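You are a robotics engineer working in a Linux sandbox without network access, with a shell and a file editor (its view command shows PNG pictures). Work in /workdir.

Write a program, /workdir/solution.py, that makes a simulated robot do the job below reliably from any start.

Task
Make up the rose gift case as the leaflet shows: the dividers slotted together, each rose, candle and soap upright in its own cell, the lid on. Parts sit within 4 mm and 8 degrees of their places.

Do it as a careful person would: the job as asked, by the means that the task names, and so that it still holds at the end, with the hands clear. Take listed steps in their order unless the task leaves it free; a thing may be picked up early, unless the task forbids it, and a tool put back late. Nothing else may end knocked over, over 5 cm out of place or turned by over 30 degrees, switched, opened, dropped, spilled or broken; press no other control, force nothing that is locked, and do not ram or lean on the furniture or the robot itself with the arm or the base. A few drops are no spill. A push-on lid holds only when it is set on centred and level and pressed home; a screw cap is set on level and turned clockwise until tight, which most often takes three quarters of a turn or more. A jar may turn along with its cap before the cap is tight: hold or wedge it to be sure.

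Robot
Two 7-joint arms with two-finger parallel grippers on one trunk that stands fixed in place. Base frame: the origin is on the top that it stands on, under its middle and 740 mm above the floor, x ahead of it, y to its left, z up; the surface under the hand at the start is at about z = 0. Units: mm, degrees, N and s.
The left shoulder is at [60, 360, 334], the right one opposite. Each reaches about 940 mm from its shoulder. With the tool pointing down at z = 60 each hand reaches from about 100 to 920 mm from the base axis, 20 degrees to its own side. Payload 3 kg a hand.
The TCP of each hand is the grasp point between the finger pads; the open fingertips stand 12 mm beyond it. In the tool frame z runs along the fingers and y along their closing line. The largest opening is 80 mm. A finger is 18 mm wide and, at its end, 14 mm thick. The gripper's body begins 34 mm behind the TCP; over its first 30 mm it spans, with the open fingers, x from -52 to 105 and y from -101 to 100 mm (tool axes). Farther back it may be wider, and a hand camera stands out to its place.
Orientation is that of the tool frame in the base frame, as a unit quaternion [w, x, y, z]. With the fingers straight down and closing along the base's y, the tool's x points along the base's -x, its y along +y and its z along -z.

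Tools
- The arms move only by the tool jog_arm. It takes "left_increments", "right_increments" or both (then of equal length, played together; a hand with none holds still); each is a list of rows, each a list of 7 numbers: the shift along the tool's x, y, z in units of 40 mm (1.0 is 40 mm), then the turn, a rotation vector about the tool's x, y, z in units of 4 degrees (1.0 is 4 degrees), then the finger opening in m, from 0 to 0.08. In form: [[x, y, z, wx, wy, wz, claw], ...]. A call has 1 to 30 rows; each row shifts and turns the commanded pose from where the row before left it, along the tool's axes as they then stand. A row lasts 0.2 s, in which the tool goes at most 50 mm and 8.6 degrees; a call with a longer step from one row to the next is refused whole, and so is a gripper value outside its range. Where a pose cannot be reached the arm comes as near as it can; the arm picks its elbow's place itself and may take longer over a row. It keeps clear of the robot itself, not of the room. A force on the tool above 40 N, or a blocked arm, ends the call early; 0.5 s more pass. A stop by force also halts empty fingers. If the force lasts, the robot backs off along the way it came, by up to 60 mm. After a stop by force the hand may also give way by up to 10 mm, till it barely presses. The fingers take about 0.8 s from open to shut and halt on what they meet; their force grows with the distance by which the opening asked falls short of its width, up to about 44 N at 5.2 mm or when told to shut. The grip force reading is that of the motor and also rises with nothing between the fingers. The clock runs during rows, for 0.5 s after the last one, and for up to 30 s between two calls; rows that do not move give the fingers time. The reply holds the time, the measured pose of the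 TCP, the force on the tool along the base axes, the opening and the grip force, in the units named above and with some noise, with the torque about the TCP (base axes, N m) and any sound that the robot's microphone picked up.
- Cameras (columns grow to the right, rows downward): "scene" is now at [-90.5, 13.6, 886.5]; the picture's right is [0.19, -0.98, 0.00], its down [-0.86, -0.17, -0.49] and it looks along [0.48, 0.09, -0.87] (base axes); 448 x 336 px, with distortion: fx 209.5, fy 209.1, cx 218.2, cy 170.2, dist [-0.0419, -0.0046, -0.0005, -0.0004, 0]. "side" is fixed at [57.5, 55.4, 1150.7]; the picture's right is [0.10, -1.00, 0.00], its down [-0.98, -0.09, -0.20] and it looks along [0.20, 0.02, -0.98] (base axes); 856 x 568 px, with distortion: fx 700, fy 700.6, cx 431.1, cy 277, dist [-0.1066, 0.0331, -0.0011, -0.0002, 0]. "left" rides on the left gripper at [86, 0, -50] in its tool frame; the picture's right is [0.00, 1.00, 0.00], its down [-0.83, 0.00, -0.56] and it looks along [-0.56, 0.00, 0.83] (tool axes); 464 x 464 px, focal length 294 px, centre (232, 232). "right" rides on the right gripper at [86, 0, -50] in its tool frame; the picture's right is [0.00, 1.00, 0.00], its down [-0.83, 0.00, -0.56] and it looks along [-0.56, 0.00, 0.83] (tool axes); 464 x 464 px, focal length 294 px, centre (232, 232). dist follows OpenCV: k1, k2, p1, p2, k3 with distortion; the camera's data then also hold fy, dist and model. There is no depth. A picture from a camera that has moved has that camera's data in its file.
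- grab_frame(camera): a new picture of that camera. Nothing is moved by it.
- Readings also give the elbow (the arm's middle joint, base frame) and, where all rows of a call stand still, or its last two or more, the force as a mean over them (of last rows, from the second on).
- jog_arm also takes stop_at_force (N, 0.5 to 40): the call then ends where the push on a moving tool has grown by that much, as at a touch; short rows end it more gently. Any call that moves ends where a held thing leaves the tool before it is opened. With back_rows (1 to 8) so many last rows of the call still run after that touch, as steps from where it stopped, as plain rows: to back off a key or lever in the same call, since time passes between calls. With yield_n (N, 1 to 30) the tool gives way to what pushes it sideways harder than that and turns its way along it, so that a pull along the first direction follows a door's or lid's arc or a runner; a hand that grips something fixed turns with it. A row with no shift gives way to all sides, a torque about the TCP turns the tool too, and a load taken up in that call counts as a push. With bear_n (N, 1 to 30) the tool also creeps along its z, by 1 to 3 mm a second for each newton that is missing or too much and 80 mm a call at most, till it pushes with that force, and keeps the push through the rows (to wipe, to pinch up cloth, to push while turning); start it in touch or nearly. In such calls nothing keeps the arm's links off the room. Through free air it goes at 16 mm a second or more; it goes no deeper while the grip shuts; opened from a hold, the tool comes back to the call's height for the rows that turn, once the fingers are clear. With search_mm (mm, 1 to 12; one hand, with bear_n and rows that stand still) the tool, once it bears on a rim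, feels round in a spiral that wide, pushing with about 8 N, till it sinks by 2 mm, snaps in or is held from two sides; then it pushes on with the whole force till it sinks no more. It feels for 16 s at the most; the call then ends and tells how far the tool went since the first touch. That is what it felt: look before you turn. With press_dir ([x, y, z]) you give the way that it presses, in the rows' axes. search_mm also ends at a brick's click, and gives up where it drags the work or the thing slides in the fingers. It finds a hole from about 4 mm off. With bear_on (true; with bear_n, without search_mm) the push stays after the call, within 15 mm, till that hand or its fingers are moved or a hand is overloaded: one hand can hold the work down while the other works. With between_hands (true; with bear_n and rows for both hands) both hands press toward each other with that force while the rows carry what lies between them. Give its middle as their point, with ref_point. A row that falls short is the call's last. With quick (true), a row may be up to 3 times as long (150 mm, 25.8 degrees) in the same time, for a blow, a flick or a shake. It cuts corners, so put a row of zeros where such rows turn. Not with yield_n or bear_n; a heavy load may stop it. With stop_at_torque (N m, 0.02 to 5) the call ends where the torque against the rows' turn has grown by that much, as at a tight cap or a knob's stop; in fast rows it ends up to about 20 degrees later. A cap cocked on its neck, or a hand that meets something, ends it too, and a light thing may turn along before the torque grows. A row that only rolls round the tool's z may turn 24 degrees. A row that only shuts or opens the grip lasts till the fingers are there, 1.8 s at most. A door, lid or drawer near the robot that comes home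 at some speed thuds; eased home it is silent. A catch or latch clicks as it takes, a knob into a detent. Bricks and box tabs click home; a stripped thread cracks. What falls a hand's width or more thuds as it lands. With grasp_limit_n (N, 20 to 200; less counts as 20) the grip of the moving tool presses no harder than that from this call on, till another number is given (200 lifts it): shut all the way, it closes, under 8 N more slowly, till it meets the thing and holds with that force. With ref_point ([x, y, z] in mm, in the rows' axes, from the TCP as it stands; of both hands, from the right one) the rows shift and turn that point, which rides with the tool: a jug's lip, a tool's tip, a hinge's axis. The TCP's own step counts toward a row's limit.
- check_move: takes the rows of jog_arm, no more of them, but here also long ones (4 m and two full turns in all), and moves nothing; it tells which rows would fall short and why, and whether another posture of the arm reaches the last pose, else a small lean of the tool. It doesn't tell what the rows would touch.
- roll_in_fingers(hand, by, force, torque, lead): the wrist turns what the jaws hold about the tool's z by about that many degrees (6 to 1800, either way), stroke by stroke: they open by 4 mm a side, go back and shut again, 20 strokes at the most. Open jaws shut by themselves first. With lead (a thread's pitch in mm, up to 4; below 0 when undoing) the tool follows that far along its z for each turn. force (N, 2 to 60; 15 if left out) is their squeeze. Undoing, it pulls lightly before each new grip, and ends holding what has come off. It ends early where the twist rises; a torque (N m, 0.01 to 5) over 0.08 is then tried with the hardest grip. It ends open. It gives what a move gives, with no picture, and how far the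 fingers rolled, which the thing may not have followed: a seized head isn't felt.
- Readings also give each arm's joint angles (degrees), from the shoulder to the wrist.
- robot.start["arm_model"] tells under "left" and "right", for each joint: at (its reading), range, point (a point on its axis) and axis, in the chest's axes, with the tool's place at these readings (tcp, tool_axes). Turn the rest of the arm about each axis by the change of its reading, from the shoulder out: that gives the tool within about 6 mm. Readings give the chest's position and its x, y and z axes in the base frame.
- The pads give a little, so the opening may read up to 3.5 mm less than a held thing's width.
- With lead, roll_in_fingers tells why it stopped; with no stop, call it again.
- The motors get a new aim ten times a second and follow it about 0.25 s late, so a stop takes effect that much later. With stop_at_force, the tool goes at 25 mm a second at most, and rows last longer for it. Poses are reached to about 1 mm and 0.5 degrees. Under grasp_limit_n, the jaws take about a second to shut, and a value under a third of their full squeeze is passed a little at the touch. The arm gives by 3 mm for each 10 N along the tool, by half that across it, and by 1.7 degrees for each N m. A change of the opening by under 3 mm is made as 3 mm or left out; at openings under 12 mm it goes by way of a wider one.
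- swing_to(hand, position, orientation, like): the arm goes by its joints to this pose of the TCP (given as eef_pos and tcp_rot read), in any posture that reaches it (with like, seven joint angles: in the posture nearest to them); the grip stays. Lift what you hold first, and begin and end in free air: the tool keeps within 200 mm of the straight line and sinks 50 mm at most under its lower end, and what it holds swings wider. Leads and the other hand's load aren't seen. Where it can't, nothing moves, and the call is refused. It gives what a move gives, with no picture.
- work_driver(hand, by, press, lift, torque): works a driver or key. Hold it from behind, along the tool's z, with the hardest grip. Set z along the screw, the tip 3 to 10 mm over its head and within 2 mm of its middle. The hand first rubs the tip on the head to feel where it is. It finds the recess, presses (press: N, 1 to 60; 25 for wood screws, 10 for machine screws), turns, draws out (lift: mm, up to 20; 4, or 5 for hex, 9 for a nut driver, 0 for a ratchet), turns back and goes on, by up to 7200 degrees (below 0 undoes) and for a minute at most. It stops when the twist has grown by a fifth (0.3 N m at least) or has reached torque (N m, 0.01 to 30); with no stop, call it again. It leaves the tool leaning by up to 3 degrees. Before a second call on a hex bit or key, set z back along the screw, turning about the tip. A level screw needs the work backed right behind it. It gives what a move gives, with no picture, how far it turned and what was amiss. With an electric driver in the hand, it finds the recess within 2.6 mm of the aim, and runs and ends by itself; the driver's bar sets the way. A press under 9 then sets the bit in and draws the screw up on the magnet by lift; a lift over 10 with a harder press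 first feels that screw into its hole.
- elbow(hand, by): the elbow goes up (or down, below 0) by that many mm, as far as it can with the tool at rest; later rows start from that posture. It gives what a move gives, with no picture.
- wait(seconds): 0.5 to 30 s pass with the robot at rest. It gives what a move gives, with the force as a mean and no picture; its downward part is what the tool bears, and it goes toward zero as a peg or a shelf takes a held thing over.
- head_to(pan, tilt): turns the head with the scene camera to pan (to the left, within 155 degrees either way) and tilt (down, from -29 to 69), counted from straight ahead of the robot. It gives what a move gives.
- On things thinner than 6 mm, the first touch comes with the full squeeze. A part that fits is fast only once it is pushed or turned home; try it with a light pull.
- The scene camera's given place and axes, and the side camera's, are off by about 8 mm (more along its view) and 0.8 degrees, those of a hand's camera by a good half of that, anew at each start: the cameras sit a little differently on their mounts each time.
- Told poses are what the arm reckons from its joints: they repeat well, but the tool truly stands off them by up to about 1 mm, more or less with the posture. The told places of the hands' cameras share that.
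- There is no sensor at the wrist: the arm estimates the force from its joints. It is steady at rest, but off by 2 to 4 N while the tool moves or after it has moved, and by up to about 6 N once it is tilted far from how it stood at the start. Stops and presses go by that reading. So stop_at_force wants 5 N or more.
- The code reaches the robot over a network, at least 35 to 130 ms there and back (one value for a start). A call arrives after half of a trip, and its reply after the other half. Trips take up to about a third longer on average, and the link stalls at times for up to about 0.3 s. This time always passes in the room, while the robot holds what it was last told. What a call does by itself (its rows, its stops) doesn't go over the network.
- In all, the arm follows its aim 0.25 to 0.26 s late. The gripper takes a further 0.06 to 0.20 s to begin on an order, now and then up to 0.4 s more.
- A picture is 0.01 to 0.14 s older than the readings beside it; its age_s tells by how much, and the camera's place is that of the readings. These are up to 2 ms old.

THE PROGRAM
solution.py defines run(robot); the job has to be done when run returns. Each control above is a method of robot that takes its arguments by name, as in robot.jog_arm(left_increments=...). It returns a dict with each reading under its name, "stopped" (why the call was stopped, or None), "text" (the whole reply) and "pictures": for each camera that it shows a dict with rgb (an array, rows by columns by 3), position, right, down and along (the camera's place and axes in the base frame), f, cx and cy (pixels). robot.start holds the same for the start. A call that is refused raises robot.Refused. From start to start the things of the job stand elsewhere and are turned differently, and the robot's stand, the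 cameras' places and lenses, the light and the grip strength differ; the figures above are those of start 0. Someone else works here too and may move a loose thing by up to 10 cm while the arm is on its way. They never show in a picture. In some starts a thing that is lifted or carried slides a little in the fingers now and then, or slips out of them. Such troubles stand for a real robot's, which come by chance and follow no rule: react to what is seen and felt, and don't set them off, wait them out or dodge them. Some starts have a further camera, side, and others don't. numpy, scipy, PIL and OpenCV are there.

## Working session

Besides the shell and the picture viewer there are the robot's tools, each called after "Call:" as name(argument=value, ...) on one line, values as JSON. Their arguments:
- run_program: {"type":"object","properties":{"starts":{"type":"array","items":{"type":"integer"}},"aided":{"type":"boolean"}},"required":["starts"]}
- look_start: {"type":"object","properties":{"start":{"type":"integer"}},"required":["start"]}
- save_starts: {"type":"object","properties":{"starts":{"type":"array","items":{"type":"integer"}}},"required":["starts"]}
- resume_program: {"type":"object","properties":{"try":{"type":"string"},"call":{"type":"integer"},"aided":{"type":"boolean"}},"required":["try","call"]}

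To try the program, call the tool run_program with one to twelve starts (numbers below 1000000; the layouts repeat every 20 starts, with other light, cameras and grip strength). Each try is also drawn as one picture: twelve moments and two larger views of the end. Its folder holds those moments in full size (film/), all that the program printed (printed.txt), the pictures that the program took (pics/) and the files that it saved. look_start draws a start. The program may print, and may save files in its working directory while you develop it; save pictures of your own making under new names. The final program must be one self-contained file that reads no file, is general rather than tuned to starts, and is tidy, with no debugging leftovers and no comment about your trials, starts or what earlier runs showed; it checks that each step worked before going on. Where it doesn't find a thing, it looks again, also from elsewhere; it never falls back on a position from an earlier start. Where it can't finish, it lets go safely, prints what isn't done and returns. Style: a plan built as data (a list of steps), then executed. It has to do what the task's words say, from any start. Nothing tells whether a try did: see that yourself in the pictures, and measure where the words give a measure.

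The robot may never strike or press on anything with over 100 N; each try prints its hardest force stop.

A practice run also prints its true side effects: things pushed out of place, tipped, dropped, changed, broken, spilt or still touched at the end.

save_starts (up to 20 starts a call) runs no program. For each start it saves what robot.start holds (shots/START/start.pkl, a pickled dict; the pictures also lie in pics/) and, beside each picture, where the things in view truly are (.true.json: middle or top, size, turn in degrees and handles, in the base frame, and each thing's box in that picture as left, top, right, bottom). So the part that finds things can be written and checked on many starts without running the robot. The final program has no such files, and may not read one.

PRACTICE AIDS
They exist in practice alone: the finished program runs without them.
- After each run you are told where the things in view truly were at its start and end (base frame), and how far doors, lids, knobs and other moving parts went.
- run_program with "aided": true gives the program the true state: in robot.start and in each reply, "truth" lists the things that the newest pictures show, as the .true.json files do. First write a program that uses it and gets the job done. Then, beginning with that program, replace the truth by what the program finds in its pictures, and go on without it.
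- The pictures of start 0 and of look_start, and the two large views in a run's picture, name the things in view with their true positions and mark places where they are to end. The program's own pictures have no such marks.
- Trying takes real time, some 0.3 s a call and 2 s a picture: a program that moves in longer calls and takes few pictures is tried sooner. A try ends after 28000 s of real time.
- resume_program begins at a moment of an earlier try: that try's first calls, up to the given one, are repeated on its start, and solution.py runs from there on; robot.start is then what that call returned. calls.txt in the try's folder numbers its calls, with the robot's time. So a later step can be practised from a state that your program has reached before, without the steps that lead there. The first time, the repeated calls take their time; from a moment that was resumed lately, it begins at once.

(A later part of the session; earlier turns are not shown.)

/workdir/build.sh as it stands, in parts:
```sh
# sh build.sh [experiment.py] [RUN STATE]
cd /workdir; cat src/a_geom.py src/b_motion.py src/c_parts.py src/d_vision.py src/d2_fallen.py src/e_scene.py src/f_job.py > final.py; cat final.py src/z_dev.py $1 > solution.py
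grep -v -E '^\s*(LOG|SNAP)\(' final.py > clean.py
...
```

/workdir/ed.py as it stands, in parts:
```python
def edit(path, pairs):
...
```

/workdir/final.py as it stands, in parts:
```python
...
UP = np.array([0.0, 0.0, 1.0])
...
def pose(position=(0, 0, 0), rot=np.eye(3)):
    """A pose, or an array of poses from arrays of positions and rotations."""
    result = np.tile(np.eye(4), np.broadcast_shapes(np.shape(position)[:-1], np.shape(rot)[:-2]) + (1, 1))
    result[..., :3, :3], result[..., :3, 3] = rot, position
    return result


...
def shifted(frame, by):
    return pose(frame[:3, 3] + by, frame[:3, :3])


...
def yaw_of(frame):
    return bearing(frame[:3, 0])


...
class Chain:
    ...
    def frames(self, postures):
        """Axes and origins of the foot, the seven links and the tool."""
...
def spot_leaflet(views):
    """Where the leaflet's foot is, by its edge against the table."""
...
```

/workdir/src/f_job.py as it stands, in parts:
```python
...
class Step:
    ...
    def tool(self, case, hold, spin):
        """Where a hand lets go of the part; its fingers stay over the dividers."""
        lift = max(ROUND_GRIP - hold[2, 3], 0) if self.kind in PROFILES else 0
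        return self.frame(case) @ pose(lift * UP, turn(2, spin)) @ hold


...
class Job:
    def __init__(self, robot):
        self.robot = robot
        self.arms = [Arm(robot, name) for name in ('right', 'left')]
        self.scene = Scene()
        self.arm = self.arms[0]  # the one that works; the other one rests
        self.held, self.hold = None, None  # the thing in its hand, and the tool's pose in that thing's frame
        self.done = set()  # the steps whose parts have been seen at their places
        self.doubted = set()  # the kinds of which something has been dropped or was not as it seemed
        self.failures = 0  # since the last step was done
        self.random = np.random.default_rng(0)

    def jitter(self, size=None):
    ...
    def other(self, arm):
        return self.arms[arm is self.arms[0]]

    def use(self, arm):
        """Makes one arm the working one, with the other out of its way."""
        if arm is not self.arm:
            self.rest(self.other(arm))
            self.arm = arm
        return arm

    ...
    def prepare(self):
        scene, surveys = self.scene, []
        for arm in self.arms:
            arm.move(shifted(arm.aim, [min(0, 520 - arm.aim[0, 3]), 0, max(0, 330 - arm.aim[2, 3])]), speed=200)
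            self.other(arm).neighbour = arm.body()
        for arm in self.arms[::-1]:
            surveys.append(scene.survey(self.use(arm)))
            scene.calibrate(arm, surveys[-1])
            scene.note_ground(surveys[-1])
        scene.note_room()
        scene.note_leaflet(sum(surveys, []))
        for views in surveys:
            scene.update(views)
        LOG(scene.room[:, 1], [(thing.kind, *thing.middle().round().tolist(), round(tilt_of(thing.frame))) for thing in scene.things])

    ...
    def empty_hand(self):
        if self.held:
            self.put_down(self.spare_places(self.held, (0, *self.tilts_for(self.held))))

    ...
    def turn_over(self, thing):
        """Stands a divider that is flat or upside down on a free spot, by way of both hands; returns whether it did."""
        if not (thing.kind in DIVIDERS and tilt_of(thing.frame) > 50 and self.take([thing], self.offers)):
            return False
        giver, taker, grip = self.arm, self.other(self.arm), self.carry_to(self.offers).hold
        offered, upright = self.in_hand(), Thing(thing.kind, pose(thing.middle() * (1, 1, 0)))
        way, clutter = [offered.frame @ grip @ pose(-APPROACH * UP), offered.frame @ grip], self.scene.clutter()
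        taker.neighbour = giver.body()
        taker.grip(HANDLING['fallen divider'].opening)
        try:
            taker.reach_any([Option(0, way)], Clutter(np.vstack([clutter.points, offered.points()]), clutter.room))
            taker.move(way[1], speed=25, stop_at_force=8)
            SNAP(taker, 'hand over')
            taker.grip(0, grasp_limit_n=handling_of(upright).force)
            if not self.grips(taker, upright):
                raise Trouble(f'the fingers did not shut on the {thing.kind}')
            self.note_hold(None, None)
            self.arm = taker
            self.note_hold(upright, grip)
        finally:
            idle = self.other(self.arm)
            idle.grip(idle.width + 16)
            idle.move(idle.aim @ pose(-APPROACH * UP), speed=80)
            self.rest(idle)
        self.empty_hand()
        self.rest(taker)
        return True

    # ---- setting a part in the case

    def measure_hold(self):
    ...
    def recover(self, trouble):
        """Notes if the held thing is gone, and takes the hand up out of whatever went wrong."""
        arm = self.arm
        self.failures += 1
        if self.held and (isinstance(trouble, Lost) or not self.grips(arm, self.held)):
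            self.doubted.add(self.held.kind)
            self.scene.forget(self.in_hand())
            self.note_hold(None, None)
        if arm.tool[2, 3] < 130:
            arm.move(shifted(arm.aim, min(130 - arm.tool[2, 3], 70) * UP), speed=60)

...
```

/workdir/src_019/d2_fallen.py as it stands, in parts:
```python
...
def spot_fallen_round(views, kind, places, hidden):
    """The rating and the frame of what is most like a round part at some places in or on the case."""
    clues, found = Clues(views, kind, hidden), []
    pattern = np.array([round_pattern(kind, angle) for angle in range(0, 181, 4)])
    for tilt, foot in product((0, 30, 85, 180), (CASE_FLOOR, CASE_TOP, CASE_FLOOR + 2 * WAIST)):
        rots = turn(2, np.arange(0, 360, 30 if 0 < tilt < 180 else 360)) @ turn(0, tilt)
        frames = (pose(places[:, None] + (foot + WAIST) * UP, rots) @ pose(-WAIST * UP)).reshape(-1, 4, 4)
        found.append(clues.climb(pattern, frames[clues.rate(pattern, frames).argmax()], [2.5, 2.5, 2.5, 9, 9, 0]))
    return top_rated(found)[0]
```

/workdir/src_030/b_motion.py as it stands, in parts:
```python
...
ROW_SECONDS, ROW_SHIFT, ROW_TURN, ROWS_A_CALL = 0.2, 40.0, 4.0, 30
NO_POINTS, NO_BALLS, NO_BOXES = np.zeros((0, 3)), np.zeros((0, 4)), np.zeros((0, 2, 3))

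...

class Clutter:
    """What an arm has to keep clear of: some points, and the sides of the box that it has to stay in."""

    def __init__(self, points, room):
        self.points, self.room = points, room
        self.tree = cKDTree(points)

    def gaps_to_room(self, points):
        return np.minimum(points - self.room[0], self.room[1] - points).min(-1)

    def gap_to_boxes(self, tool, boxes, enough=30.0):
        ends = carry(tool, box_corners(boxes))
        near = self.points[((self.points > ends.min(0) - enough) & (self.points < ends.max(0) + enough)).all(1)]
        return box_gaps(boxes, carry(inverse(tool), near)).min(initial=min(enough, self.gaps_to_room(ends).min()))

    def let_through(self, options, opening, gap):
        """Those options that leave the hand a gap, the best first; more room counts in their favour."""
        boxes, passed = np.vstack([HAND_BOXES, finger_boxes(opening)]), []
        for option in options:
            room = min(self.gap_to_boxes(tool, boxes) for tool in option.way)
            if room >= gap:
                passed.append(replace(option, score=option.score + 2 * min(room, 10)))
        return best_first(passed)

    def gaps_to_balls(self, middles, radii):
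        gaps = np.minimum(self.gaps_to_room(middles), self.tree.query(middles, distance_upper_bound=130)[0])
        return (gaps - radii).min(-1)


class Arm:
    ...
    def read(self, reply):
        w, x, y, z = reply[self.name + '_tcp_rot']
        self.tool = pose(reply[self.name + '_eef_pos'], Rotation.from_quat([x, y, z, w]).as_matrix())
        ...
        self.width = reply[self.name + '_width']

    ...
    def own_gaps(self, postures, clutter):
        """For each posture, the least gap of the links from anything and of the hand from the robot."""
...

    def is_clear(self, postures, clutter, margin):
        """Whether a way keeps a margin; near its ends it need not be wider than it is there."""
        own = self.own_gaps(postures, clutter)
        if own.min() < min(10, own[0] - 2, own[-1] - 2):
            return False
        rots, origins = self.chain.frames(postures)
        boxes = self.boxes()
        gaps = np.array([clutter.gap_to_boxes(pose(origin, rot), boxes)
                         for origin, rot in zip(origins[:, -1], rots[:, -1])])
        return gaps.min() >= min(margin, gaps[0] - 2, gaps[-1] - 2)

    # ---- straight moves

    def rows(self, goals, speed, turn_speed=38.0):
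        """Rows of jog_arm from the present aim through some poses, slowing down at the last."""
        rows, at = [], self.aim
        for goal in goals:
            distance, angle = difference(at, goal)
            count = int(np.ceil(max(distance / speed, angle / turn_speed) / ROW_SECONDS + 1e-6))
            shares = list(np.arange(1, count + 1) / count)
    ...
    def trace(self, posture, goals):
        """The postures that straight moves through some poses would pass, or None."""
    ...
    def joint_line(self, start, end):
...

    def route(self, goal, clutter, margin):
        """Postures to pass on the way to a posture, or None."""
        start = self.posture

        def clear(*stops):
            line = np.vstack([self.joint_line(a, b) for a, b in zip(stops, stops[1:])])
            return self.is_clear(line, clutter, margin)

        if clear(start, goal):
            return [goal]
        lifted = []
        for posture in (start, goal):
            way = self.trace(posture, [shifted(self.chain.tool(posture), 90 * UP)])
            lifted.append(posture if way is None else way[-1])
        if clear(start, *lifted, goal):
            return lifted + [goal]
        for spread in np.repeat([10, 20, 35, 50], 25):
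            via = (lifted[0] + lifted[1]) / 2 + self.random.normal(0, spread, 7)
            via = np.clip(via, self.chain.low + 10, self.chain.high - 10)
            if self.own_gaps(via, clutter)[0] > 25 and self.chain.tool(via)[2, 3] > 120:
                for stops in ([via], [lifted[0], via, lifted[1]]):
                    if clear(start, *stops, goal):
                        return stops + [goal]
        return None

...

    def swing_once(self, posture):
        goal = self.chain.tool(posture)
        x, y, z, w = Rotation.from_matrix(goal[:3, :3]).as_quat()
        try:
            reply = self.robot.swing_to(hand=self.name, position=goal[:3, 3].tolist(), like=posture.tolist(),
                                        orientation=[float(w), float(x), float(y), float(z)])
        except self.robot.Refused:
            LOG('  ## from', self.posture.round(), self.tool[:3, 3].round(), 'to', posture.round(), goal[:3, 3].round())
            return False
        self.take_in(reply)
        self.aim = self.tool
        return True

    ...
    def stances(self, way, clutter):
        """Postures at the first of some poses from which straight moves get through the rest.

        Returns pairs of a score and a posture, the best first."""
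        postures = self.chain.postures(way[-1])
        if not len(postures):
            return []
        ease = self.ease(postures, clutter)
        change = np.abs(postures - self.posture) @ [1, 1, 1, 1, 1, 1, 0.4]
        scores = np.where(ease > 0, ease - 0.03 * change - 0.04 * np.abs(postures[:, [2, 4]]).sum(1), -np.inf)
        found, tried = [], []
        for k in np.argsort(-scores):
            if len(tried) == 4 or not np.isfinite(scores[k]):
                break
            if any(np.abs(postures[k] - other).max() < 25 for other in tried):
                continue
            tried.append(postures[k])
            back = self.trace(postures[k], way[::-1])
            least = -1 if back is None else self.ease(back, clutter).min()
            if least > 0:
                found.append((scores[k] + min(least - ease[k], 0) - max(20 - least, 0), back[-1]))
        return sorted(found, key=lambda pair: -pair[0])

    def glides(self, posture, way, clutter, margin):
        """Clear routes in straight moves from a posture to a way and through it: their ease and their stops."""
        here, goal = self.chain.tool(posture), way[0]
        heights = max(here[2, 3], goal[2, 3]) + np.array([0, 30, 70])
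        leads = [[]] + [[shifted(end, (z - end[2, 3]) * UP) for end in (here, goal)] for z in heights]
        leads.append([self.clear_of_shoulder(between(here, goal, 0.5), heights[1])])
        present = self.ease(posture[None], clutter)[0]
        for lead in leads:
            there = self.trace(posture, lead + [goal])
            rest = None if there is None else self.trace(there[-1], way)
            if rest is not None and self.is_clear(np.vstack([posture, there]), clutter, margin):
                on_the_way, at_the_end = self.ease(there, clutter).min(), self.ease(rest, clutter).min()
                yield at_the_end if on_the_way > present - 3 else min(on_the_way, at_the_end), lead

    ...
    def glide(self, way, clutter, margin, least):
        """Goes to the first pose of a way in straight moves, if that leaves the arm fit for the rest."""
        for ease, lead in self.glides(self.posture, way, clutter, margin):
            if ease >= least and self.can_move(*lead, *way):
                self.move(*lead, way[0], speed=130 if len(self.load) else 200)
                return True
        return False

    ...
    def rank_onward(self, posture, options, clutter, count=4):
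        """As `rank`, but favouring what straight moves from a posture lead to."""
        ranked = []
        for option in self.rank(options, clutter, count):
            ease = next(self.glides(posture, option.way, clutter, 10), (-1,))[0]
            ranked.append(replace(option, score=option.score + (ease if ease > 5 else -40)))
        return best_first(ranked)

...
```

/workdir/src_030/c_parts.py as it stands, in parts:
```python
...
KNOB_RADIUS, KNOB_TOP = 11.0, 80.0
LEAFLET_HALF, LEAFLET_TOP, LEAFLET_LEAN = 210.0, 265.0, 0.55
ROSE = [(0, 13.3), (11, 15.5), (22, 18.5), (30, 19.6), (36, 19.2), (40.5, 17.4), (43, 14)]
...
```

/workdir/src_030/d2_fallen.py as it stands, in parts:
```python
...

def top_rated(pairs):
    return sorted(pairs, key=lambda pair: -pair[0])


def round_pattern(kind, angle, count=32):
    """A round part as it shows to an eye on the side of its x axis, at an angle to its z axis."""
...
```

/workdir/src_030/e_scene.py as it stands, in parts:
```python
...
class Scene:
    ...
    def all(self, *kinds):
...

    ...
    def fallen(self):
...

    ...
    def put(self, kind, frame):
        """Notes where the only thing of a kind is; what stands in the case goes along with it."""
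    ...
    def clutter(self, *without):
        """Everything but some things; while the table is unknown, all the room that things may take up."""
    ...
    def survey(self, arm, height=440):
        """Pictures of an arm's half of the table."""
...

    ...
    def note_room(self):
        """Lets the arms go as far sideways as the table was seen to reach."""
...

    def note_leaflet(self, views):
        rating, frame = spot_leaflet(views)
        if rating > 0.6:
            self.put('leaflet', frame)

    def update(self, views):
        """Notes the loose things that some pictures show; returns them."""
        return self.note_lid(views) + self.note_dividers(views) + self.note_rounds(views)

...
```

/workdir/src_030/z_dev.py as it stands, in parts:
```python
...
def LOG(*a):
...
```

```bash
cd /workdir; cat > e8.py <<'E'
exec(open('ed.py').read())
edit('src/d2_fallen.py',[('''def top_rated(pairs):
    return sorted(pairs, key=lambda pair: -pair[0])


''','')])
edit('src/b_motion.py',[
('''NO_POINTS, NO_BALLS''','''AMPLE = 45.0  # the gap that a way through the air should keep if it can
NO_POINTS, NO_BALLS'''),
('''class Clutter:''','''def top_rated(pairs):
    return sorted(pairs, key=lambda pair: -pair[0])


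class Clutter:'''),
(('''    def is_clear(self''','''    # ---- straight moves'''),'''    def clearance(self, postures, clutter, margin):
        """0 for a way with ample room, less for a narrower one, and None if it does not even keep a margin.

        Near its ends a way need not be wider than it is there."""
        own = self.own_gaps(postures, clutter)
        if own.min() < min(10, own[0] - 2, own[-1] - 2):
            return None
        rots, origins = self.chain.frames(postures)
        boxes = self.boxes()
        gaps = np.array([clutter.gap_to_boxes(pose(origin, rot), boxes, AMPLE)
                         for origin, rot in zip(origins[:, -1], rots[:, -1])])
        if gaps.min() < min(margin, gaps[0] - 2, gaps[-1] - 2):
            return None
        gaps, widening = np.minimum(gaps, own + 15), 4.0 * np.arange(len(gaps)) - 8
        wanted = np.minimum(gaps[0] + widening, gaps[-1] + widening[::-1]).clip(max=AMPLE)
        return min((gaps - wanted).min(), 0)

'''),
(('''    def route(self''','''    def swing_once'''),'''    def routes(self, goal):
        """Lists of postures by which to go to a posture: straight, by way of lifted ones, and by chance detours."""
        yield [goal]
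        lifted = []
        for posture in (self.posture, goal):
            way = self.trace(posture, [shifted(self.chain.tool(posture), 90 * UP)])
            lifted.append(posture if way is None else way[-1])
        yield lifted + [goal]
        for spread in np.repeat([10, 20, 35, 50], 25):
            via = (lifted[0] + lifted[1]) / 2 + self.random.normal(0, spread, 7)
            via = np.clip(via, self.chain.low + 10, self.chain.high - 10)
            if self.chain.tool(via)[2, 3] > 120:
                yield [via, goal]
                yield [lifted[0], via, lifted[1], goal]

    def route(self, goal, clutter, margin):
        """The postures to pass on a way to a posture that has ample room, or the most room found; or None."""
        rated = []
        for stops in self.routes(goal):
            if len(stops) % 2 == 0 and self.own_gaps(stops[len(stops) // 2 - 1], clutter)[0] < 25:
                continue
            line = np.vstack([self.joint_line(a, b) for a, b in zip([self.posture] + stops, stops)])
            room = self.clearance(line, clutter, margin)
            if room is not None:
                rated.append((room - 0.1 * len(line), stops))
            if room == 0 or len(rated) == 8:
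                break
        return top_rated(rated)[0][1] if rated else None

    def swing(self, stops):
        """Goes through some postures, in pieces so short that the arm cannot stray far from the line between them.

        Returns whether the robot took them all."""
        for stop in stops:
            line = self.joint_line(self.posture, stop)
            pieces = int(np.ceil((len(line) - 1) / (5 if len(self.load) else 8)))
            first, length = 0, int(np.ceil((len(line) - 1) / pieces))
            while np.abs(line[-1] - line[first]).max() > 1:
                last = min(first + length, len(line) - 1)
                while not self.swing_once(line[last]):
                    last = (first + last) // 2
                    if last == first:
                        return False
                first = last
        return True

'''),
('''        """Clear routes in straight moves from a posture to a way and through it: their ease and their stops."""''',
 '''        """Clear routes in straight moves from a posture to a way and through it: their room, ease and stops."""'''),
('''            if rest is not None and self.is_clear(np.vstack([posture, there]), clutter, margin):
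''','''            room = None if rest is None else self.clearance(np.vstack([posture, there]), clutter, margin)
            if room is not None:
'''),
('''                yield at_the_end if on_the_way''','''                yield room, at_the_end if on_the_way'''),
('''        for ease, lead in self.glides(self.posture, way, clutter, margin):''',
 '''        for _, ease, lead in top_rated(self.glides(self.posture, way, clutter, margin)):'''),
('''            ease = next(self.glides(posture, option.way, clutter, 10), (-1,))[0]''',
 '''            _, ease, _ = next(self.glides(posture, option.way, clutter, 10), (0, -1, []))'''),
('''        return sorted(found, key=lambda pair: -pair[0])''','''        return top_rated(found)'''),
])
# simpler: the detour's own gap is checked where it is made
edit('src/b_motion.py',[
('def routes(self, goal):','def routes(self, goal, clutter):'),
('''            if self.chain.tool(via)[2, 3] > 120:''','''            if self.own_gaps(via, clutter)[0] > 25 and self.chain.tool(via)[2, 3] > 120:'''),
('''        for stops in self.routes(goal):
            if len(stops) % 2 == 0 and self.own_gaps(stops[len(stops) // 2 - 1], clutter)[0] < 25:
                continue
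''','''        for stops in self.routes(goal, clutter):
'''),
])
edit('src/c_parts.py',[('LEAFLET_HALF, LEAFLET_TOP, LEAFLET_LEAN = 210.0, 265.0, 0.55','LEAFLET_HALF, LEAFLET_TOP, LEAFLET_LEAN = 210.0, 275.0, 0.5  # a little taller and steeper than it is, to be safe')])
edit('src/f_job.py',[
('''        self.failures = 0  # since the last step was done
''','''        self.failures = 0  # since the last step was done
        self.knocked = False  # whether an arm has run into something since the table was last looked over
'''),
('''        scene.note_room()
        scene.note_leaflet(sum(surveys, []))
        for views in surveys:
            scene.update(views)
''','''        scene.note_room()
        scene.note_table(surveys)
'''),
('''        self.empty_hand()
        if self.scene.fallen():
''','''        self.empty_hand()
        if self.knocked:
            self.knocked = False
            self.scene.note_table([self.scene.survey(self.use(arm)) for arm in (self.arm, self.other(self.arm))])
        if self.scene.fallen():
'''),
('''        self.failures += 1
''','''        self.failures += 1
        self.knocked |= isinstance(trouble, Touched)
'''),
])
edit('src/e_scene.py',[
(('''    def note_leaflet''','''    def update(self'''),'''    def note_table(self, surveys):
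        """Notes the leaflet and the loose things, by each arm's pictures of its half of the table."""
        rating, frame = spot_leaflet(sum(surveys, []))
        LOG('leaflet', rating, frame[:3, 3], yaw_of(frame))
        if rating > 0.6:
            self.put('leaflet', frame)
        for views in surveys:
            self.update(views)

'''),
])
E
python3 e8.py; sh build.sh; python3 lint.py; sed -n '/def routes/,/def swing_once/p' src/b_motion.py; grep -n "LEAFLET_" src/*.py
```

```text
once: ['__str__']
attrs never read: {'gray'}
unused in lid_holds {'thing'}
unused in ways {'arm'}
2522 lines
    def routes(self, goal, clutter):
        """Lists of postures by which to go to a posture: straight, by way of lifted ones, and by chance detours."""
        yield [goal]
        lifted = []
        for posture in (self.posture, goal):
            way = self.trace(posture, [shifted(self.chain.tool(posture), 90 * UP)])
            lifted.append(posture if way is None else way[-1])
        yield lifted + [goal]
        for spread in np.repeat([10, 20, 35, 50], 25):
            via = (lifted[0] + lifted[1]) / 2 + self.random.normal(0, spread, 7)
            via = np.clip(via, self.chain.low + 10, self.chain.high - 10)
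            if self.own_gaps(via, clutter)[0] > 25 and self.chain.tool(via)[2, 3] > 120:
                yield [via, goal]
                yield [lifted[0], via, lifted[1], goal]

    def route(self, goal, clutter, margin):
        """The postures to pass on a way to a posture that has ample room, or the most room found; or None."""
        rated = []
        for stops in self.routes(goal, clutter):
            line = np.vstack([self.joint_line(a, b) for a, b in zip([self.posture] + stops, stops)])
            room = self.clearance(line, clutter, margin)
            if room is not None:
                rated.append((room - 0.1 * len(line), stops))
            if room == 0 or len(rated) == 8:
                break
        return top_rated(rated)[0][1] if rated else None

    def swing(self, stops):
        """Goes through some postures, in pieces so short that the arm cannot stray far from the line between them.

        Returns whether the robot took them all."""
        for stop in stops:
            line = self.joint_line(self.posture, stop)
            pieces = int(np.ceil((len(line) - 1) / (5 if len(self.load) else 8)))
            first, length = 0, int(np.ceil((len(line) - 1) / pieces))
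            while np.abs(line[-1] - line[first]).max() > 1:
                last = min(first + length, len(line) - 1)
                while not self.swing_once(line[last]):
                    last = (first + last) // 2
                    if last == first:
                        return False
                first = last
        return True

    def swing_once(self, posture):
src/c_parts.py:16:LEAFLET_HALF, LEAFLET_TOP, LEAFLET_LEAN = 210.0, 275.0, 0.5  # a little taller and steeper than it is, to be safe
src/c_parts.py:55:    return np.vstack([line_points((z * LEAFLET_LEAN, -LEAFLET_HALF, z), (z * LEAFLET_LEAN, LEAFLET_HALF, z), 13)
src/c_parts.py:56:                      for z in np.linspace(0, LEAFLET_TOP, 24)])
src/d_vision.py:324:    sheet = sheet_points((12, LEAFLET_HALF - 4), 0, 4)
src/d_vision.py:325:    beside = np.vstack([sheet_points((12, 10), 0, 4) + (16, side * (LEAFLET_HALF + 22), 0) for side in (1, -1)])
```

Call:
run_program(starts=[60,62,63,65,66,67,68,71,72,73,78,79])

```text
start 60: the program ran to its end; ended at 936 s after 800 calls; force stops 0; side effects: none; picture: runs/033_start60/film.png
truly, at the start (base frame, mm): gift case middle [346.0, 92.0, 16.0], turned 98.0 degrees; long divider middle [228.0, 427.0, 21.0], turned -93.0 degrees; short divider middle [209.0, -179.0, 21.0], turned -96.0 degrees; long divider middle [268.0, 424.0, 21.0], turned -93.0 degrees; short divider middle [248.0, -184.0, 21.0], turned -96.0 degrees; votive candle middle [316.0, -112.0, 28.0], turned -96.0 degrees; votive candle middle [308.0, -190.0, 28.0], turned -96.0 degrees; rose bloom middle [285.0, -278.0, 29.0], turned -172.0 degrees; rose bloom middle [384.0, -99.0, 29.0], turned 162.0 degrees; rose bloom middle [410.0, -184.0,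 29.0], turned 94.0 degrees; rose bloom middle [385.0, -310.0, 29.0], turned 15.0 degrees; round soap middle [457.0, -111.0, 27.0], turned -83.0 degrees; round soap middle [478.0, -176.0, 27.0], turned -25.0 degrees; rose bloom middle [510.0, -308.0, 18.0], turned 123.0 degrees; clear case lid middle [444.0, 492.0, 47.0], turned -118.0 degrees; gift case leaflet middle [635.0, 113.0, 133.0], turned -92.0 degrees
truly, at the end (base frame, mm): gift case middle [346.0, 92.0, 16.0], turned 98.0 degrees; long divider middle [374.0, 96.0, 18.0], turned -83.0 degrees; short divider middle [351.0, 62.0, 18.0], turned 8.0 degrees; long divider middle [320.0, 88.0, 18.0], turned -83.0 degrees; short divider middle [343.0, 122.0, 18.0], turned -173.0 degrees; votive candle middle [355.0, 32.0, 25.0], turned -32.0 degrees; votive candle middle [338.0, 151.0, 25.0], turned -160.0 degrees; rose bloom middle [300.0, 23.0, 26.0], turned -176.0 degrees; rose bloom middle [409.0, 39.0, 26.0], turned 166.0 degrees; rose bloom middle [284.0, 145.0, 26.0], turned 119.0 degrees; rose bloom middle [393.0, 160.0, 26.0], turned 36.0 degrees; round soap middle [292.0, 85.0, 24.0], turned -13.0 degrees; round soap middle [400.0, 99.0, 24.0], turned 1.0 degrees; rose bloom middle [348.0, 93.0, 26.0], turned -168.0 degrees; clear case lid middle [346.0, 91.0, 52.0], turned 98.0 degrees
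The gift case is made up.

start 62: the program ran to its end; ended at 1192 s after 926 calls; force stops 0; side effects: none; picture: runs/033_start62/film.png
truly, at the start (base frame, mm): gift case middle [382.0, -26.0, 16.0], turned -170.0 degrees; long divider middle [206.0, 270.0, 21.0], turned -84.0 degrees; short divider middle [230.0, -330.0, 21.0], turned -90.0 degrees; long divider middle [246.0, 274.0, 21.0], turned -84.0 degrees; short divider middle [270.0, -330.0, 21.0], turned -90.0 degrees; votive candle middle [319.0, -194.0, 24.0], turned -40.0 degrees; votive candle middle [339.0, -316.0, 28.0], turned -77.0 degrees; rose bloom middle [278.0, -479.0, 18.0], turned -180.0 degrees; rose bloom middle [403.0, -252.0, 29.0], turned -90.0 degrees; rose bloom middle [403.0, -330.0, 29.0], turned -90.0 degrees; rose bloom middle [403.0, -408.0, 29.0], turned -90.0 degrees; round soap middle [485.0, -262.0, 27.0], turned -136.0 degrees; round soap middle [476.0, -330.0, 27.0], turned -90.0 degrees; rose bloom middle [492.0, -406.0, 29.0], turned 134.0 degrees; clear case lid middle [366.0, 339.0, 48.0], turned -79.0 degrees; gift case leaflet middle [627.0, -5.0, 133.0], turned -91.0 degrees
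truly, at the end (base frame, mm): gift case middle [382.0, -27.0, 16.0], turned -170.0 degrees; long divider middle [387.0, -55.0, 18.0], turned -170.0 degrees; short divider middle [352.0, -32.0, 18.0], turned -80.0 degrees; long divider middle [377.0, -1.0, 18.0], turned -170.0 degrees; short divider middle [412.0, -23.0, 18.0], turned -80.0 degrees; votive candle middle [443.0, -17.0, 25.0], turned 1.0 degrees; votive candle middle [322.0, -37.0, 25.0], turned -146.0 degrees; rose bloom middle [331.0, -93.0, 26.0], turned 120.0 degrees; rose bloom middle [435.0, 39.0, 26.0], turned -59.0 degrees; rose bloom middle [452.0, -70.0, 26.0], turned -62.0 degrees; rose bloom middle [311.0, 16.0, 26.0], turned 37.0 degrees; round soap middle [373.0, 27.0, 24.0], turned -54.0 degrees; round soap middle [391.0, -81.0, 24.0], turned 22.0 degrees; rose bloom middle [382.0, -28.0, 26.0], turned -156.0 degrees; clear case lid middle [382.0, -27.0, 52.0], turned -170.0 degrees
soap at (0, 1): the soap is not where it was
red rose at (1, 1): the red rose is off its place
red rose at (-1, -1): the right arm stopped in row 4 (right hand): the held thing left the tool; the commanded pose is now the measured one
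The gift case is made up.

start 63: the program ran to its end; ended at 1045 s after 862 calls; force stops 0; side effects: none; picture: runs/033_start63/film.png
truly, at the start (base frame, mm): gift case middle [309.0, -58.0, 16.0], turned -61.0 degrees; long divider middle [205.0, 216.0, 21.0], turned -79.0 degrees; short divider middle [220.0, -395.0, 21.0], turned -89.0 degrees; long divider middle [244.0, 223.0, 21.0], turned -79.0 degrees; short divider middle [260.0, -394.0, 21.0], turned -89.0 degrees; votive candle middle [296.0, -312.0, 28.0], turned -75.0 degrees; votive candle middle [320.0, -393.0, 28.0], turned -89.0 degrees; rose bloom middle [306.0, -500.0, 29.0], turned 78.0 degrees; rose bloom middle [392.0, -314.0, 29.0], turned -89.0 degrees; rose bloom middle [393.0, -392.0, 29.0], turned -89.0 degrees; rose bloom middle [394.0, -470.0, 29.0], turned -89.0 degrees; round soap middle [458.0, -333.0, 27.0], turned -11.0 degrees; round soap middle [466.0, -391.0, 27.0], turned -89.0 degrees; rose bloom middle [467.0, -469.0, 29.0], turned -89.0 degrees; clear case lid middle [372.0, 263.0, 48.0], turned -89.0 degrees; gift case leaflet middle [620.0, -75.0, 133.0], turned -90.0 degrees
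truly, at the end (base frame, mm): gift case middle [309.0, -58.0, 16.0], turned -61.0 degrees; long divider middle [285.0, -71.0, 18.0], turned -61.0 degrees; short divider middle [324.0, -84.0, 18.0], turned 29.0 degrees; long divider middle [333.0, -44.0, 18.0], turned 119.0 degrees; short divider middle [294.0, -31.0, 18.0], turned 30.0 degrees; votive candle middle [279.0, -4.0, 25.0], turned -55.0 degrees; votive candle middle [340.0, -112.0, 25.0], turned -120.0 degrees; rose bloom middle [389.0, -83.0, 26.0], turned 31.0 degrees; rose bloom middle [232.0, -33.0, 26.0], turned -130.0 degrees; rose bloom middle [328.0, 21.0, 26.0], turned -130.0 degrees; rose bloom middle [292.0, -136.0, 26.0], turned -30.0 degrees; round soap middle [261.0, -85.0, 24.0], turned -52.0 degrees; round soap middle [356.0, -32.0, 24.0], turned -64.0 degrees; rose bloom middle [309.0, -58.0, 26.0], turned -94.0 degrees; clear case lid middle [308.0, -57.0, 52.0], turned -61.0 degrees
lid: the red rose is not to be seen at its place
The gift case is made up.

start 65: the program ran to its end; ended at 1205 s after 983 calls; force stops 0; side effects: none; picture: runs/033_start65/film.png
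truly, at the start (base frame, mm): gift case middle [356.0, -122.0, 16.0], turned 144.0 degrees; long divider middle [207.0, 239.0, 21.0], turned -97.0 degrees; short divider middle [230.0, -430.0, 21.0], turned -90.0 degrees; long divider middle [246.0, 234.0, 21.0], turned -97.0 degrees; short divider middle [270.0, -430.0, 21.0], turned -90.0 degrees; votive candle middle [330.0, -352.0, 28.0], turned -90.0 degrees; votive candle middle [333.0, -417.0, 28.0], turned 11.0 degrees; rose bloom middle [393.0, -534.0, 29.0], turned -40.0 degrees; rose bloom middle [403.0, -352.0, 29.0], turned -90.0 degrees; rose bloom middle [421.0, -408.0, 29.0], turned 89.0 degrees; rose bloom middle [480.0, -590.0, 18.0], turned -176.0 degrees; round soap middle [486.0, -365.0, 27.0], turned 88.0 degrees; round soap middle [476.0, -430.0, 27.0], turned -90.0 degrees; rose bloom middle [482.0, -489.0, 29.0], turned 18.0 degrees; clear case lid middle [387.0, 258.0, 48.0], turned 163.0 degrees; gift case leaflet middle [629.0, -166.0, 133.0], turned -91.0 degrees
truly, at the end (base frame, mm): gift case middle [355.0, -123.0, 16.0], turned 144.0 degrees; long divider middle [372.0, -102.0, 18.0], turned -36.0 degrees; short divider middle [380.0, -142.0, 18.0], turned 54.0 degrees; long divider middle [339.0, -146.0, 18.0], turned -36.0 degrees; short divider middle [331.0, -105.0, 18.0], turned -126.0 degrees; votive candle middle [404.0, -160.0, 25.0], turned -107.0 degrees; votive candle middle [306.0, -87.0, 25.0], turned 23.0 degrees; rose bloom middle [338.0, -42.0, 26.0], turned -19.0 degrees; rose bloom middle [274.0, -132.0, 26.0], turned -108.0 degrees; rose bloom middle [371.0, -204.0, 26.0], turned -164.0 degrees; rose bloom middle [436.0, -115.0, 26.0], turned -99.0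 degrees; round soap middle [322.0, -169.0, 24.0], turned 145.0 degrees; round soap middle [387.0, -79.0, 24.0], turned -54.0 degrees; rose bloom middle [355.0, -125.0, 26.0], turned -166.0 degrees; clear case lid middle [354.0, -124.0, 52.0], turned 144.0 degrees
candle at (1, 0): the candle is not where it was
lid: the red rose is not to be seen at its place
The gift case is made up.

start 66: the program ran to its end; ended at 1260 s after 1078 calls; force stops 0; side effects: none; picture: runs/033_start66/film.png
truly, at the start (base frame, mm): gift case middle [313.0, 50.0, 16.0], turned -4.0 degrees; long divider middle [213.0, 325.0, 21.0], turned -83.0 degrees; short divider middle [227.0, -225.0, 21.0], turned -91.0 degrees; long divider middle [253.0, 330.0, 21.0], turned -83.0 degrees; short divider middle [267.0, -225.0, 21.0], turned -91.0 degrees; votive candle middle [328.0, -148.0, 28.0], turned -91.0 degrees; votive candle middle [305.0, -227.0, 28.0], turned 162.0 degrees; rose bloom middle [343.0, -321.0, 29.0], turned 88.0 degrees; rose bloom middle [401.0, -149.0, 29.0], turned -91.0 degrees; rose bloom middle [426.0, -243.0, 29.0], turned -156.0 degrees; rose bloom middle [399.0, -305.0, 29.0], turned -91.0 degrees; round soap middle [472.0, -108.0, 27.0], turned -44.0 degrees; round soap middle [502.0, -247.0, 27.0], turned -10.0 degrees; rose bloom middle [477.0, -340.0, 29.0], turned 46.0 degrees; clear case lid middle [419.0, 441.0, 46.0], turned 78.0 degrees; gift case leaflet middle [627.0, 14.0, 133.0], turned -90.0 degrees
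truly, at the end (base frame, mm): gift case middle [313.0, 51.0, 16.0], turned -4.0 degrees; long divider middle [315.0, 79.0, 18.0], turned -4.0 degrees; short divider middle [283.0, 53.0, 18.0], turned -94.0 degrees; long divider middle [311.0, 24.0, 18.0], turned -4.0 degrees; short divider middle [344.0, 49.0, 18.0], turned -94.0 degrees; votive candle middle [374.0, 46.0, 25.0], turned -77.0 degrees; votive candle middle [253.0, 56.0, 25.0], turned 80.0 degrees; rose bloom middle [248.0, 2.0, 26.0], turned 177.0 degrees; rose bloom middle [378.0, 101.0, 26.0], turned -32.0 degrees; rose bloom middle [255.0, 111.0, 26.0], turned -133.0 degrees; rose bloom middle [369.0, -7.0, 26.0], turned -76.0 degrees; round soap middle [309.0, -3.0, 24.0], turned 168.0 degrees; round soap middle [318.0, 106.0, 24.0], turned 13.0 degrees; rose bloom middle [312.0, 51.0, 26.0], turned 144.0 degrees; clear case lid middle [314.0, 51.0, 52.0], turned -4.0 degrees
red rose at (1, 1): the red rose is not where it was
lid: the soap is not to be seen at its place
lid: the lid is not to be seen at its place
lid: the soap is not to be seen at its place
The gift case is made up.

start 67: the program ran to its end; ended at 1005 s after 775 calls; force stops 0; side effects: none; picture: runs/033_start67/film.png
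truly, at the start (base frame, mm): gift case middle [389.0, -7.0, 16.0], turned 6.0 degrees; long divider middle [207.0, 243.0, 21.0], turned -87.0 degrees; short divider middle [223.0, -278.0, 21.0], turned -91.0 degrees; long divider middle [247.0, 245.0, 21.0], turned -87.0 degrees; short divider middle [263.0, -279.0, 21.0], turned -91.0 degrees; votive candle middle [317.0, -170.0, 28.0], turned 113.0 degrees; votive candle middle [311.0, -259.0, 28.0], turned -115.0 degrees; rose bloom middle [310.0, -346.0, 29.0], turned 145.0 degrees; rose bloom middle [398.0, -204.0, 29.0], turned -91.0 degrees; rose bloom middle [394.0, -268.0, 29.0], turned 23.0 degrees; rose bloom middle [383.0, -399.0, 29.0], turned 2.0 degrees; round soap middle [484.0, -177.0, 27.0], turned 142.0 degrees; round soap middle [469.0, -284.0, 27.0], turned -91.0 degrees; rose bloom middle [466.0, -346.0, 29.0], turned -29.0 degrees; clear case lid middle [387.0, 253.0, 48.0], turned -87.0 degrees; gift case leaflet middle [624.0, 5.0, 133.0], turned -90.0 degrees
truly, at the end (base frame, mm): gift case middle [389.0, -8.0, 16.0], turned 6.0 degrees; long divider middle [386.0, 19.0, 18.0], turned -174.0 degrees; short divider middle [359.0, -12.0, 18.0], turned 96.0 degrees; long divider middle [392.0, -36.0, 18.0], turned -174.0 degrees; short divider middle [419.0, -5.0, 18.0], turned -84.0 degrees; votive candle middle [450.0, -1.0, 25.0], turned 137.0 degrees; votive candle middle [328.0, -15.0, 25.0], turned -91.0 degrees; rose bloom middle [323.0, 40.0, 26.0], turned 88.0 degrees; rose bloom middle [444.0, 53.0, 26.0], turned -67.0 degrees; rose bloom middle [454.0, -55.0, 26.0], turned 48.0 degrees; rose bloom middle [336.0, -69.0, 26.0], turned -45.0 degrees; round soap middle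 [384.0, 47.0, 24.0], turned -156.0 degrees; round soap middle [395.0, -63.0, 24.0], turned 1.0 degrees; rose bloom middle [388.0, -7.0, 26.0], turned 20.0 degrees; clear case lid middle [388.0, -8.0, 52.0], turned -174.0 degrees
red rose at (-1, -1): the red rose is off its place
The gift case is made up.

start 68: the program ran to its end; ended at 1247 s after 965 calls; force stops 0; side effects: none; picture: runs/033_start68/film.png
truly, at the start (base frame, mm): gift case middle [370.0, -70.0, 16.0], turned 1.0 degrees; long divider middle [221.0, 192.0, 21.0], turned -77.0 degrees; short divider middle [210.0, -330.0, 21.0], turned -91.0 degrees; long divider middle [260.0, 201.0, 21.0], turned -77.0 degrees; short divider middle [250.0, -330.0, 21.0], turned -91.0 degrees; votive candle middle [315.0, -186.0, 24.0], turned -23.0 degrees; votive candle middle [310.0, -331.0, 28.0], turned -91.0 degrees; rose bloom middle [292.0, -448.0, 29.0], turned 31.0 degrees; rose bloom middle [399.0, -187.0, 22.0], turned 67.0 degrees; rose bloom middle [386.0, -313.0, 29.0], turned -177.0 degrees; rose bloom middle [381.0, -434.0, 29.0], turned -135.0 degrees; round soap middle [456.0, -254.0, 27.0], turned -91.0 degrees; round soap middle [456.0, -332.0, 27.0], turned -91.0 degrees; rose bloom middle [484.0, -421.0, 29.0], turned 100.0 degrees; clear case lid middle [445.0, 310.0, 46.0], turned 101.0 degrees; gift case leaflet middle [637.0, -50.0, 133.0], turned -90.0 degrees
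truly, at the end (base frame, mm): gift case middle [370.0, -70.0, 16.0], turned 1.0 degrees; long divider middle [370.0, -43.0, 18.0], turned -179.0 degrees; short divider middle [340.0, -71.0, 18.0], turned 92.0 degrees; long divider middle [371.0, -98.0, 18.0], turned -179.0 degrees; short divider middle [401.0, -69.0, 18.0], turned -88.0 degrees; votive candle middle [309.0, -71.0, 25.0], turned -122.0 degrees; votive candle middle [432.0, -70.0, 25.0], turned -92.0 degrees; rose bloom middle [308.0, -16.0, 26.0], turned -31.0 degrees; rose bloom middle [310.0, -128.0, 26.0], turned 53.0 degrees; rose bloom middle [431.0, -14.0, 26.0], turned -158.0 degrees; rose bloom middle [433.0, -122.0, 26.0], turned -17.0 degrees; round soap middle [372.0, -125.0, 24.0], turned -35.0 degrees; round soap middle [369.0, -14.0, 24.0], turned -32.0 degrees; rose bloom middle [371.0, -71.0, 26.0], turned 158.0 degrees; clear case lid middle [371.0, -71.0, 52.0], turned 1.0 degrees
soap at (0, 1): the soap is off its place
red rose at (-1, -1): the red rose is not where it was
The gift case is made up.

start 71: the program ran to its end; ended at 1158 s after 946 calls; force stops 0; side effects: none; picture: runs/033_start71/film.png
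truly, at the start (base frame, mm): gift case middle [348.0, 11.0, 16.0], turned 114.0 degrees; long divider middle [199.0, 340.0, 21.0], turned -103.0 degrees; short divider middle [213.0, -287.0, 21.0], turned -89.0 degrees; long divider middle [239.0, 331.0, 21.0], turned -103.0 degrees; short divider middle [253.0, -287.0, 21.0], turned -89.0 degrees; votive candle middle [297.0, -185.0, 28.0], turned 128.0 degrees; votive candle middle [316.0, -303.0, 28.0], turned -14.0 degrees; rose bloom middle [325.0, -399.0, 29.0], turned 157.0 degrees; rose bloom middle [378.0, -180.0, 29.0], turned 89.0 degrees; rose bloom middle [409.0, -263.0, 29.0], turned 9.0 degrees; rose bloom middle [387.0, -363.0, 29.0], turned -89.0 degrees; round soap middle [458.0, -207.0, 27.0], turned -89.0 degrees; round soap middle [502.0, -282.0, 25.0], turned -108.0 degrees; rose bloom middle [460.0, -363.0, 29.0], turned -89.0 degrees; clear case lid middle [394.0, 379.0, 48.0], turned 91.0 degrees; gift case leaflet middle [621.0, 10.0, 133.0], turned -87.0 degrees
truly, at the end (base frame, mm): gift case middle [348.0, 11.0, 16.0], turned 114.0 degrees; long divider middle [373.0, 23.0, 18.0], turned 114.0 degrees; short divider middle [360.0, -16.0, 18.0], turned -156.0 degrees; long divider middle [323.0, 1.0, 18.0], turned -66.0 degrees; short divider middle [336.0, 40.0, 18.0], turned 24.0 degrees; votive candle middle [373.0, -45.0, 25.0], turned 80.0 degrees; votive candle middle [324.0, 68.0, 25.0], turned -47.0 degrees; rose bloom middle [324.0, -66.0, 26.0], turned 139.0 degrees; rose bloom middle [273.0, 45.0, 26.0], turned 99.0 degrees; rose bloom middle [375.0, 89.0, 26.0], turned -39.0 degrees; rose bloom middle [424.0, -22.0, 26.0], turned -61.0 degrees; round soap middle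 [298.0, -10.0, 24.0], turned -17.0 degrees; round soap middle [399.0, 34.0, 24.0], turned -38.0 degrees; rose bloom middle [348.0, 11.0, 26.0], turned -114.0 degrees; clear case lid middle [349.0, 11.0, 52.0], turned -66.0 degrees
red rose at (-1, 1): the red rose is off its place
red rose at (-1, 1): the red rose is off its place
The gift case is made up.

start 72: the program ran to its end; ended at 995 s after 777 calls; force stops 0; side effects: none; picture: runs/033_start72/film.png
truly, at the start (base frame, mm): gift case middle [356.0, -48.0, 16.0], turned -2.0 degrees; long divider middle [206.0, 247.0, 21.0], turned -77.0 degrees; short divider middle [230.0, -330.0, 21.0], turned -90.0 degrees; long divider middle [245.0, 256.0, 21.0], turned -77.0 degrees; short divider middle [270.0, -330.0, 21.0], turned -90.0 degrees; votive candle middle [330.0, -252.0, 28.0], turned -90.0 degrees; votive candle middle [330.0, -330.0, 28.0], turned -90.0 degrees; rose bloom middle [337.0, -394.0, 29.0], turned 93.0 degrees; rose bloom middle [403.0, -252.0, 29.0], turned -90.0 degrees; rose bloom middle [403.0, -330.0, 29.0], turned -90.0 degrees; rose bloom middle [403.0, -408.0, 29.0], turned -90.0 degrees; round soap middle [491.0, -212.0, 27.0], turned -160.0 degrees; round soap middle [499.0, -358.0, 27.0], turned -65.0 degrees; rose bloom middle [482.0, -432.0, 29.0], turned 93.0 degrees; clear case lid middle [373.0, 360.0, 48.0], turned 102.0 degrees; gift case leaflet middle [638.0, -34.0, 133.0], turned -89.0 degrees
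truly, at the end (base frame, mm): gift case middle [356.0, -47.0, 16.0], turned -2.0 degrees; long divider middle [355.0, -75.0, 18.0], turned -2.0 degrees; short divider middle [387.0, -48.0, 18.0], turned -92.0 degrees; long divider middle [357.0, -20.0, 18.0], turned 178.0 degrees; short divider middle [325.0, -46.0, 18.0], turned -92.0 degrees; votive candle middle [416.0, -50.0, 25.0], turned -74.0 degrees; votive candle middle [295.0, -46.0, 25.0], turned -156.0 degrees; rose bloom middle [415.0, -105.0, 26.0], turned -171.0 degrees; rose bloom middle [294.0, -99.0, 26.0], turned -170.0 degrees; rose bloom middle [298.0, 9.0, 26.0], turned -73.0 degrees; rose bloom middle [419.0, 5.0, 26.0], turned 40.0 degrees; round soap middle [358.0, 8.0, 24.0], turned -166.0 degrees; round soap middle [355.0, -102.0, 24.0], turned 20.0 degrees; rose bloom middle [355.0, -48.0, 26.0], turned 148.0 degrees; clear case lid middle [356.0, -48.0, 52.0], turned -2.0 degrees
red rose at (-1, 1): the fingers did not shut on the red rose
The gift case is made up.

start 73: the program ran to its end; ended at 1333 s after 1020 calls; force stops 0; side effects: none; picture: runs/033_start73/film.png
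truly, at the start (base frame, mm): gift case middle [234.0, 5.0, 16.0], turned 104.0 degrees; long divider middle [165.0, 296.0, 21.0], turned -89.0 degrees; short divider middle [174.0, -301.0, 21.0], turned -86.0 degrees; long divider middle [205.0, 297.0, 21.0], turned -89.0 degrees; short divider middle [214.0, -299.0, 21.0], turned -86.0 degrees; votive candle middle [269.0, -217.0, 28.0], turned -86.0 degrees; votive candle middle [260.0, -297.0, 28.0], turned -60.0 degrees; rose bloom middle [280.0, -372.0, 29.0], turned -86.0 degrees; rose bloom middle [329.0, -134.0, 18.0], turned -174.0 degrees; rose bloom middle [339.0, -271.0, 29.0], turned 52.0 degrees; rose bloom middle [355.0, -440.0, 18.0], turned 1.0 degrees; round soap middle [414.0, -206.0, 27.0], turned -86.0 degrees; round soap middle [464.0, -283.0, 24.0], turned -91.0 degrees; rose bloom middle [346.0, -348.0, 29.0], turned -128.0 degrees; clear case lid middle [375.0, 386.0, 47.0], turned 53.0 degrees; gift case leaflet middle [589.0, 10.0, 133.0], turned -91.0 degrees
truly, at the end (base frame, mm): gift case middle [235.0, 3.0, 16.0], turned 103.0 degrees; long divider middle [263.0, 9.0, 18.0], turned -77.0 degrees; short divider middle [243.0, -27.0, 18.0], turned -167.0 degrees; long divider middle [209.0, -4.0, 18.0], turned 103.0 degrees; short divider middle [228.0, 33.0, 18.0], turned -167.0 degrees; votive candle middle [221.0, 61.0, 25.0], turned -129.0 degrees; votive candle middle [250.0, -57.0, 25.0], turned -44.0 degrees; rose bloom middle [276.0, 75.0, 26.0], turned -55.0 degrees; rose bloom middle [304.0, -44.0, 26.0], turned -59.0 degrees; rose bloom middle [168.0, 49.0, 26.0], turned -7.0 degrees; rose bloom middle [195.0, -69.0, 26.0], turned 6.0 degrees; round soap middle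 [181.0, -12.0, 24.0], turned 179.0 degrees; round soap middle [289.0, 16.0, 24.0], turned -84.0 degrees; rose bloom middle [235.0, 3.0, 26.0], turned -172.0 degrees; clear case lid middle [235.0, 3.0, 52.0], turned 103.0 degrees
soap at (0, -1): the soap is off its place
soap at (0, -1): the soap is off its place
The gift case is made up.

start 78: the program ran to its end; ended at 1026 s after 826 calls; force stops 0; side effects: none; picture: runs/033_start78/film.png
truly, at the start (base frame, mm): gift case middle [259.0, 66.0, 16.0], turned -158.0 degrees; long divider middle [219.0, 448.0, 21.0], turned -104.0 degrees; short divider middle [208.0, -219.0, 21.0], turned -95.0 degrees; long divider middle [258.0, 438.0, 21.0], turned -104.0 degrees; short divider middle [248.0, -222.0, 21.0], turned -95.0 degrees; votive candle middle [326.0, -132.0, 28.0], turned 3.0 degrees; votive candle middle [310.0, -209.0, 28.0], turned -5.0 degrees; rose bloom middle [289.0, -298.0, 29.0], turned -20.0 degrees; rose bloom middle [400.0, -75.0, 18.0], turned -9.0 degrees; rose bloom middle [380.0, -233.0, 29.0], turned -95.0 degrees; rose bloom middle [361.0, -388.0, 18.0], turned 171.0 degrees; round soap middle [471.0, -129.0, 27.0], turned 99.0 degrees; round soap middle [468.0, -243.0, 27.0], turned -76.0 degrees; rose bloom middle [447.0, -316.0, 29.0], turned -95.0 degrees; clear case lid middle [393.0, 403.0, 48.0], turned -104.0 degrees; gift case leaflet middle [622.0, 34.0, 133.0], turned -90.0 degrees
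truly, at the end (base frame, mm): gift case middle [259.0, 66.0, 16.0], turned -158.0 degrees; long divider middle [270.0, 40.0, 18.0], turned -158.0 degrees; short divider middle [231.0, 53.0, 18.0], turned 112.0 degrees; long divider middle [249.0, 91.0, 18.0], turned -158.0 degrees; short divider middle [287.0, 77.0, 18.0], turned 112.0 degrees; votive candle middle [204.0, 43.0, 25.0], turned 59.0 degrees; votive candle middle [316.0, 88.0, 25.0], turned -60.0 degrees; rose bloom middle [337.0, 37.0, 26.0], turned -15.0 degrees; rose bloom middle [182.0, 93.0, 26.0], turned 168.0 degrees; rose bloom middle [294.0, 138.0, 26.0], turned -119.0 degrees; rose bloom middle [224.0, -8.0, 26.0], turned 142.0 degrees; round soap middle [238.0, 116.0, 24.0], turned 163.0 degrees; round soap middle [281.0, 15.0, 24.0], turned -41.0 degrees; rose bloom middle [259.0, 65.0, 26.0], turned -39.0 degrees; clear case lid middle [259.0, 64.0, 52.0], turned -158.0 degrees
The gift case is made up.

start 79: the program ran to its end; ended at 1128 s after 892 calls; force stops 0; side effects: none; picture: runs/033_start79/film.png
truly, at the start (base frame, mm): gift case middle [332.0, 98.0, 16.0], turned 71.0 degrees; long divider middle [225.0, 416.0, 21.0], turned -94.0 degrees; short divider middle [230.0, -230.0, 21.0], turned -90.0 degrees; long divider middle [265.0, 413.0, 21.0], turned -94.0 degrees; short divider middle [270.0, -230.0, 21.0], turned -90.0 degrees; votive candle middle [342.0, -142.0, 28.0], turned 99.0 degrees; votive candle middle [345.0, -231.0, 28.0], turned 8.0 degrees; rose bloom middle [314.0, -318.0, 29.0], turned -146.0 degrees; rose bloom middle [403.0, -152.0, 29.0], turned -90.0 degrees; rose bloom middle [403.0, -230.0, 29.0], turned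 -90.0 degrees; rose bloom middle [403.0, -308.0, 29.0], turned -90.0 degrees; round soap middle [494.0, -141.0, 27.0], turned -36.0 degrees; round soap middle [485.0, -240.0, 27.0], turned 17.0 degrees; rose bloom middle [549.0, -338.0, 18.0], turned -41.0 degrees; clear case lid middle [432.0, 461.0, 47.0], turned -83.0 degrees; gift case leaflet middle [635.0, 55.0, 133.0], turned -90.0 degrees
truly, at the end (base frame, mm): gift case middle [332.0, 98.0, 16.0], turned 71.0 degrees; long divider middle [357.0, 89.0, 18.0], turned -109.0 degrees; short divider middle [322.0, 70.0, 18.0], turned 161.0 degrees; long divider middle [305.0, 107.0, 18.0], turned -109.0 degrees; short divider middle [341.0, 127.0, 18.0], turned 161.0 degrees; votive candle middle [353.0, 157.0, 25.0], turned -172.0 degrees; votive candle middle [312.0, 39.0, 25.0], turned 76.0 degrees; rose bloom middle [259.0, 60.0, 26.0], turned 137.0 degrees; rose bloom middle [301.0, 174.0, 26.0], turned 89.0 degrees; rose bloom middle [403.0, 138.0, 26.0], turned -97.0 degrees; rose bloom middle [364.0, 23.0, 26.0], turned -96.0 degrees; round soap middle [279.0, 116.0, 24.0], turned -23.0 degrees; round soap middle [383.0, 81.0, 24.0], turned 16.0 degrees; rose bloom middle [330.0, 99.0, 26.0], turned -135.0 degrees; clear case lid middle [331.0, 98.0, 52.0], turned -109.0 degrees
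The gift case is made up.
```

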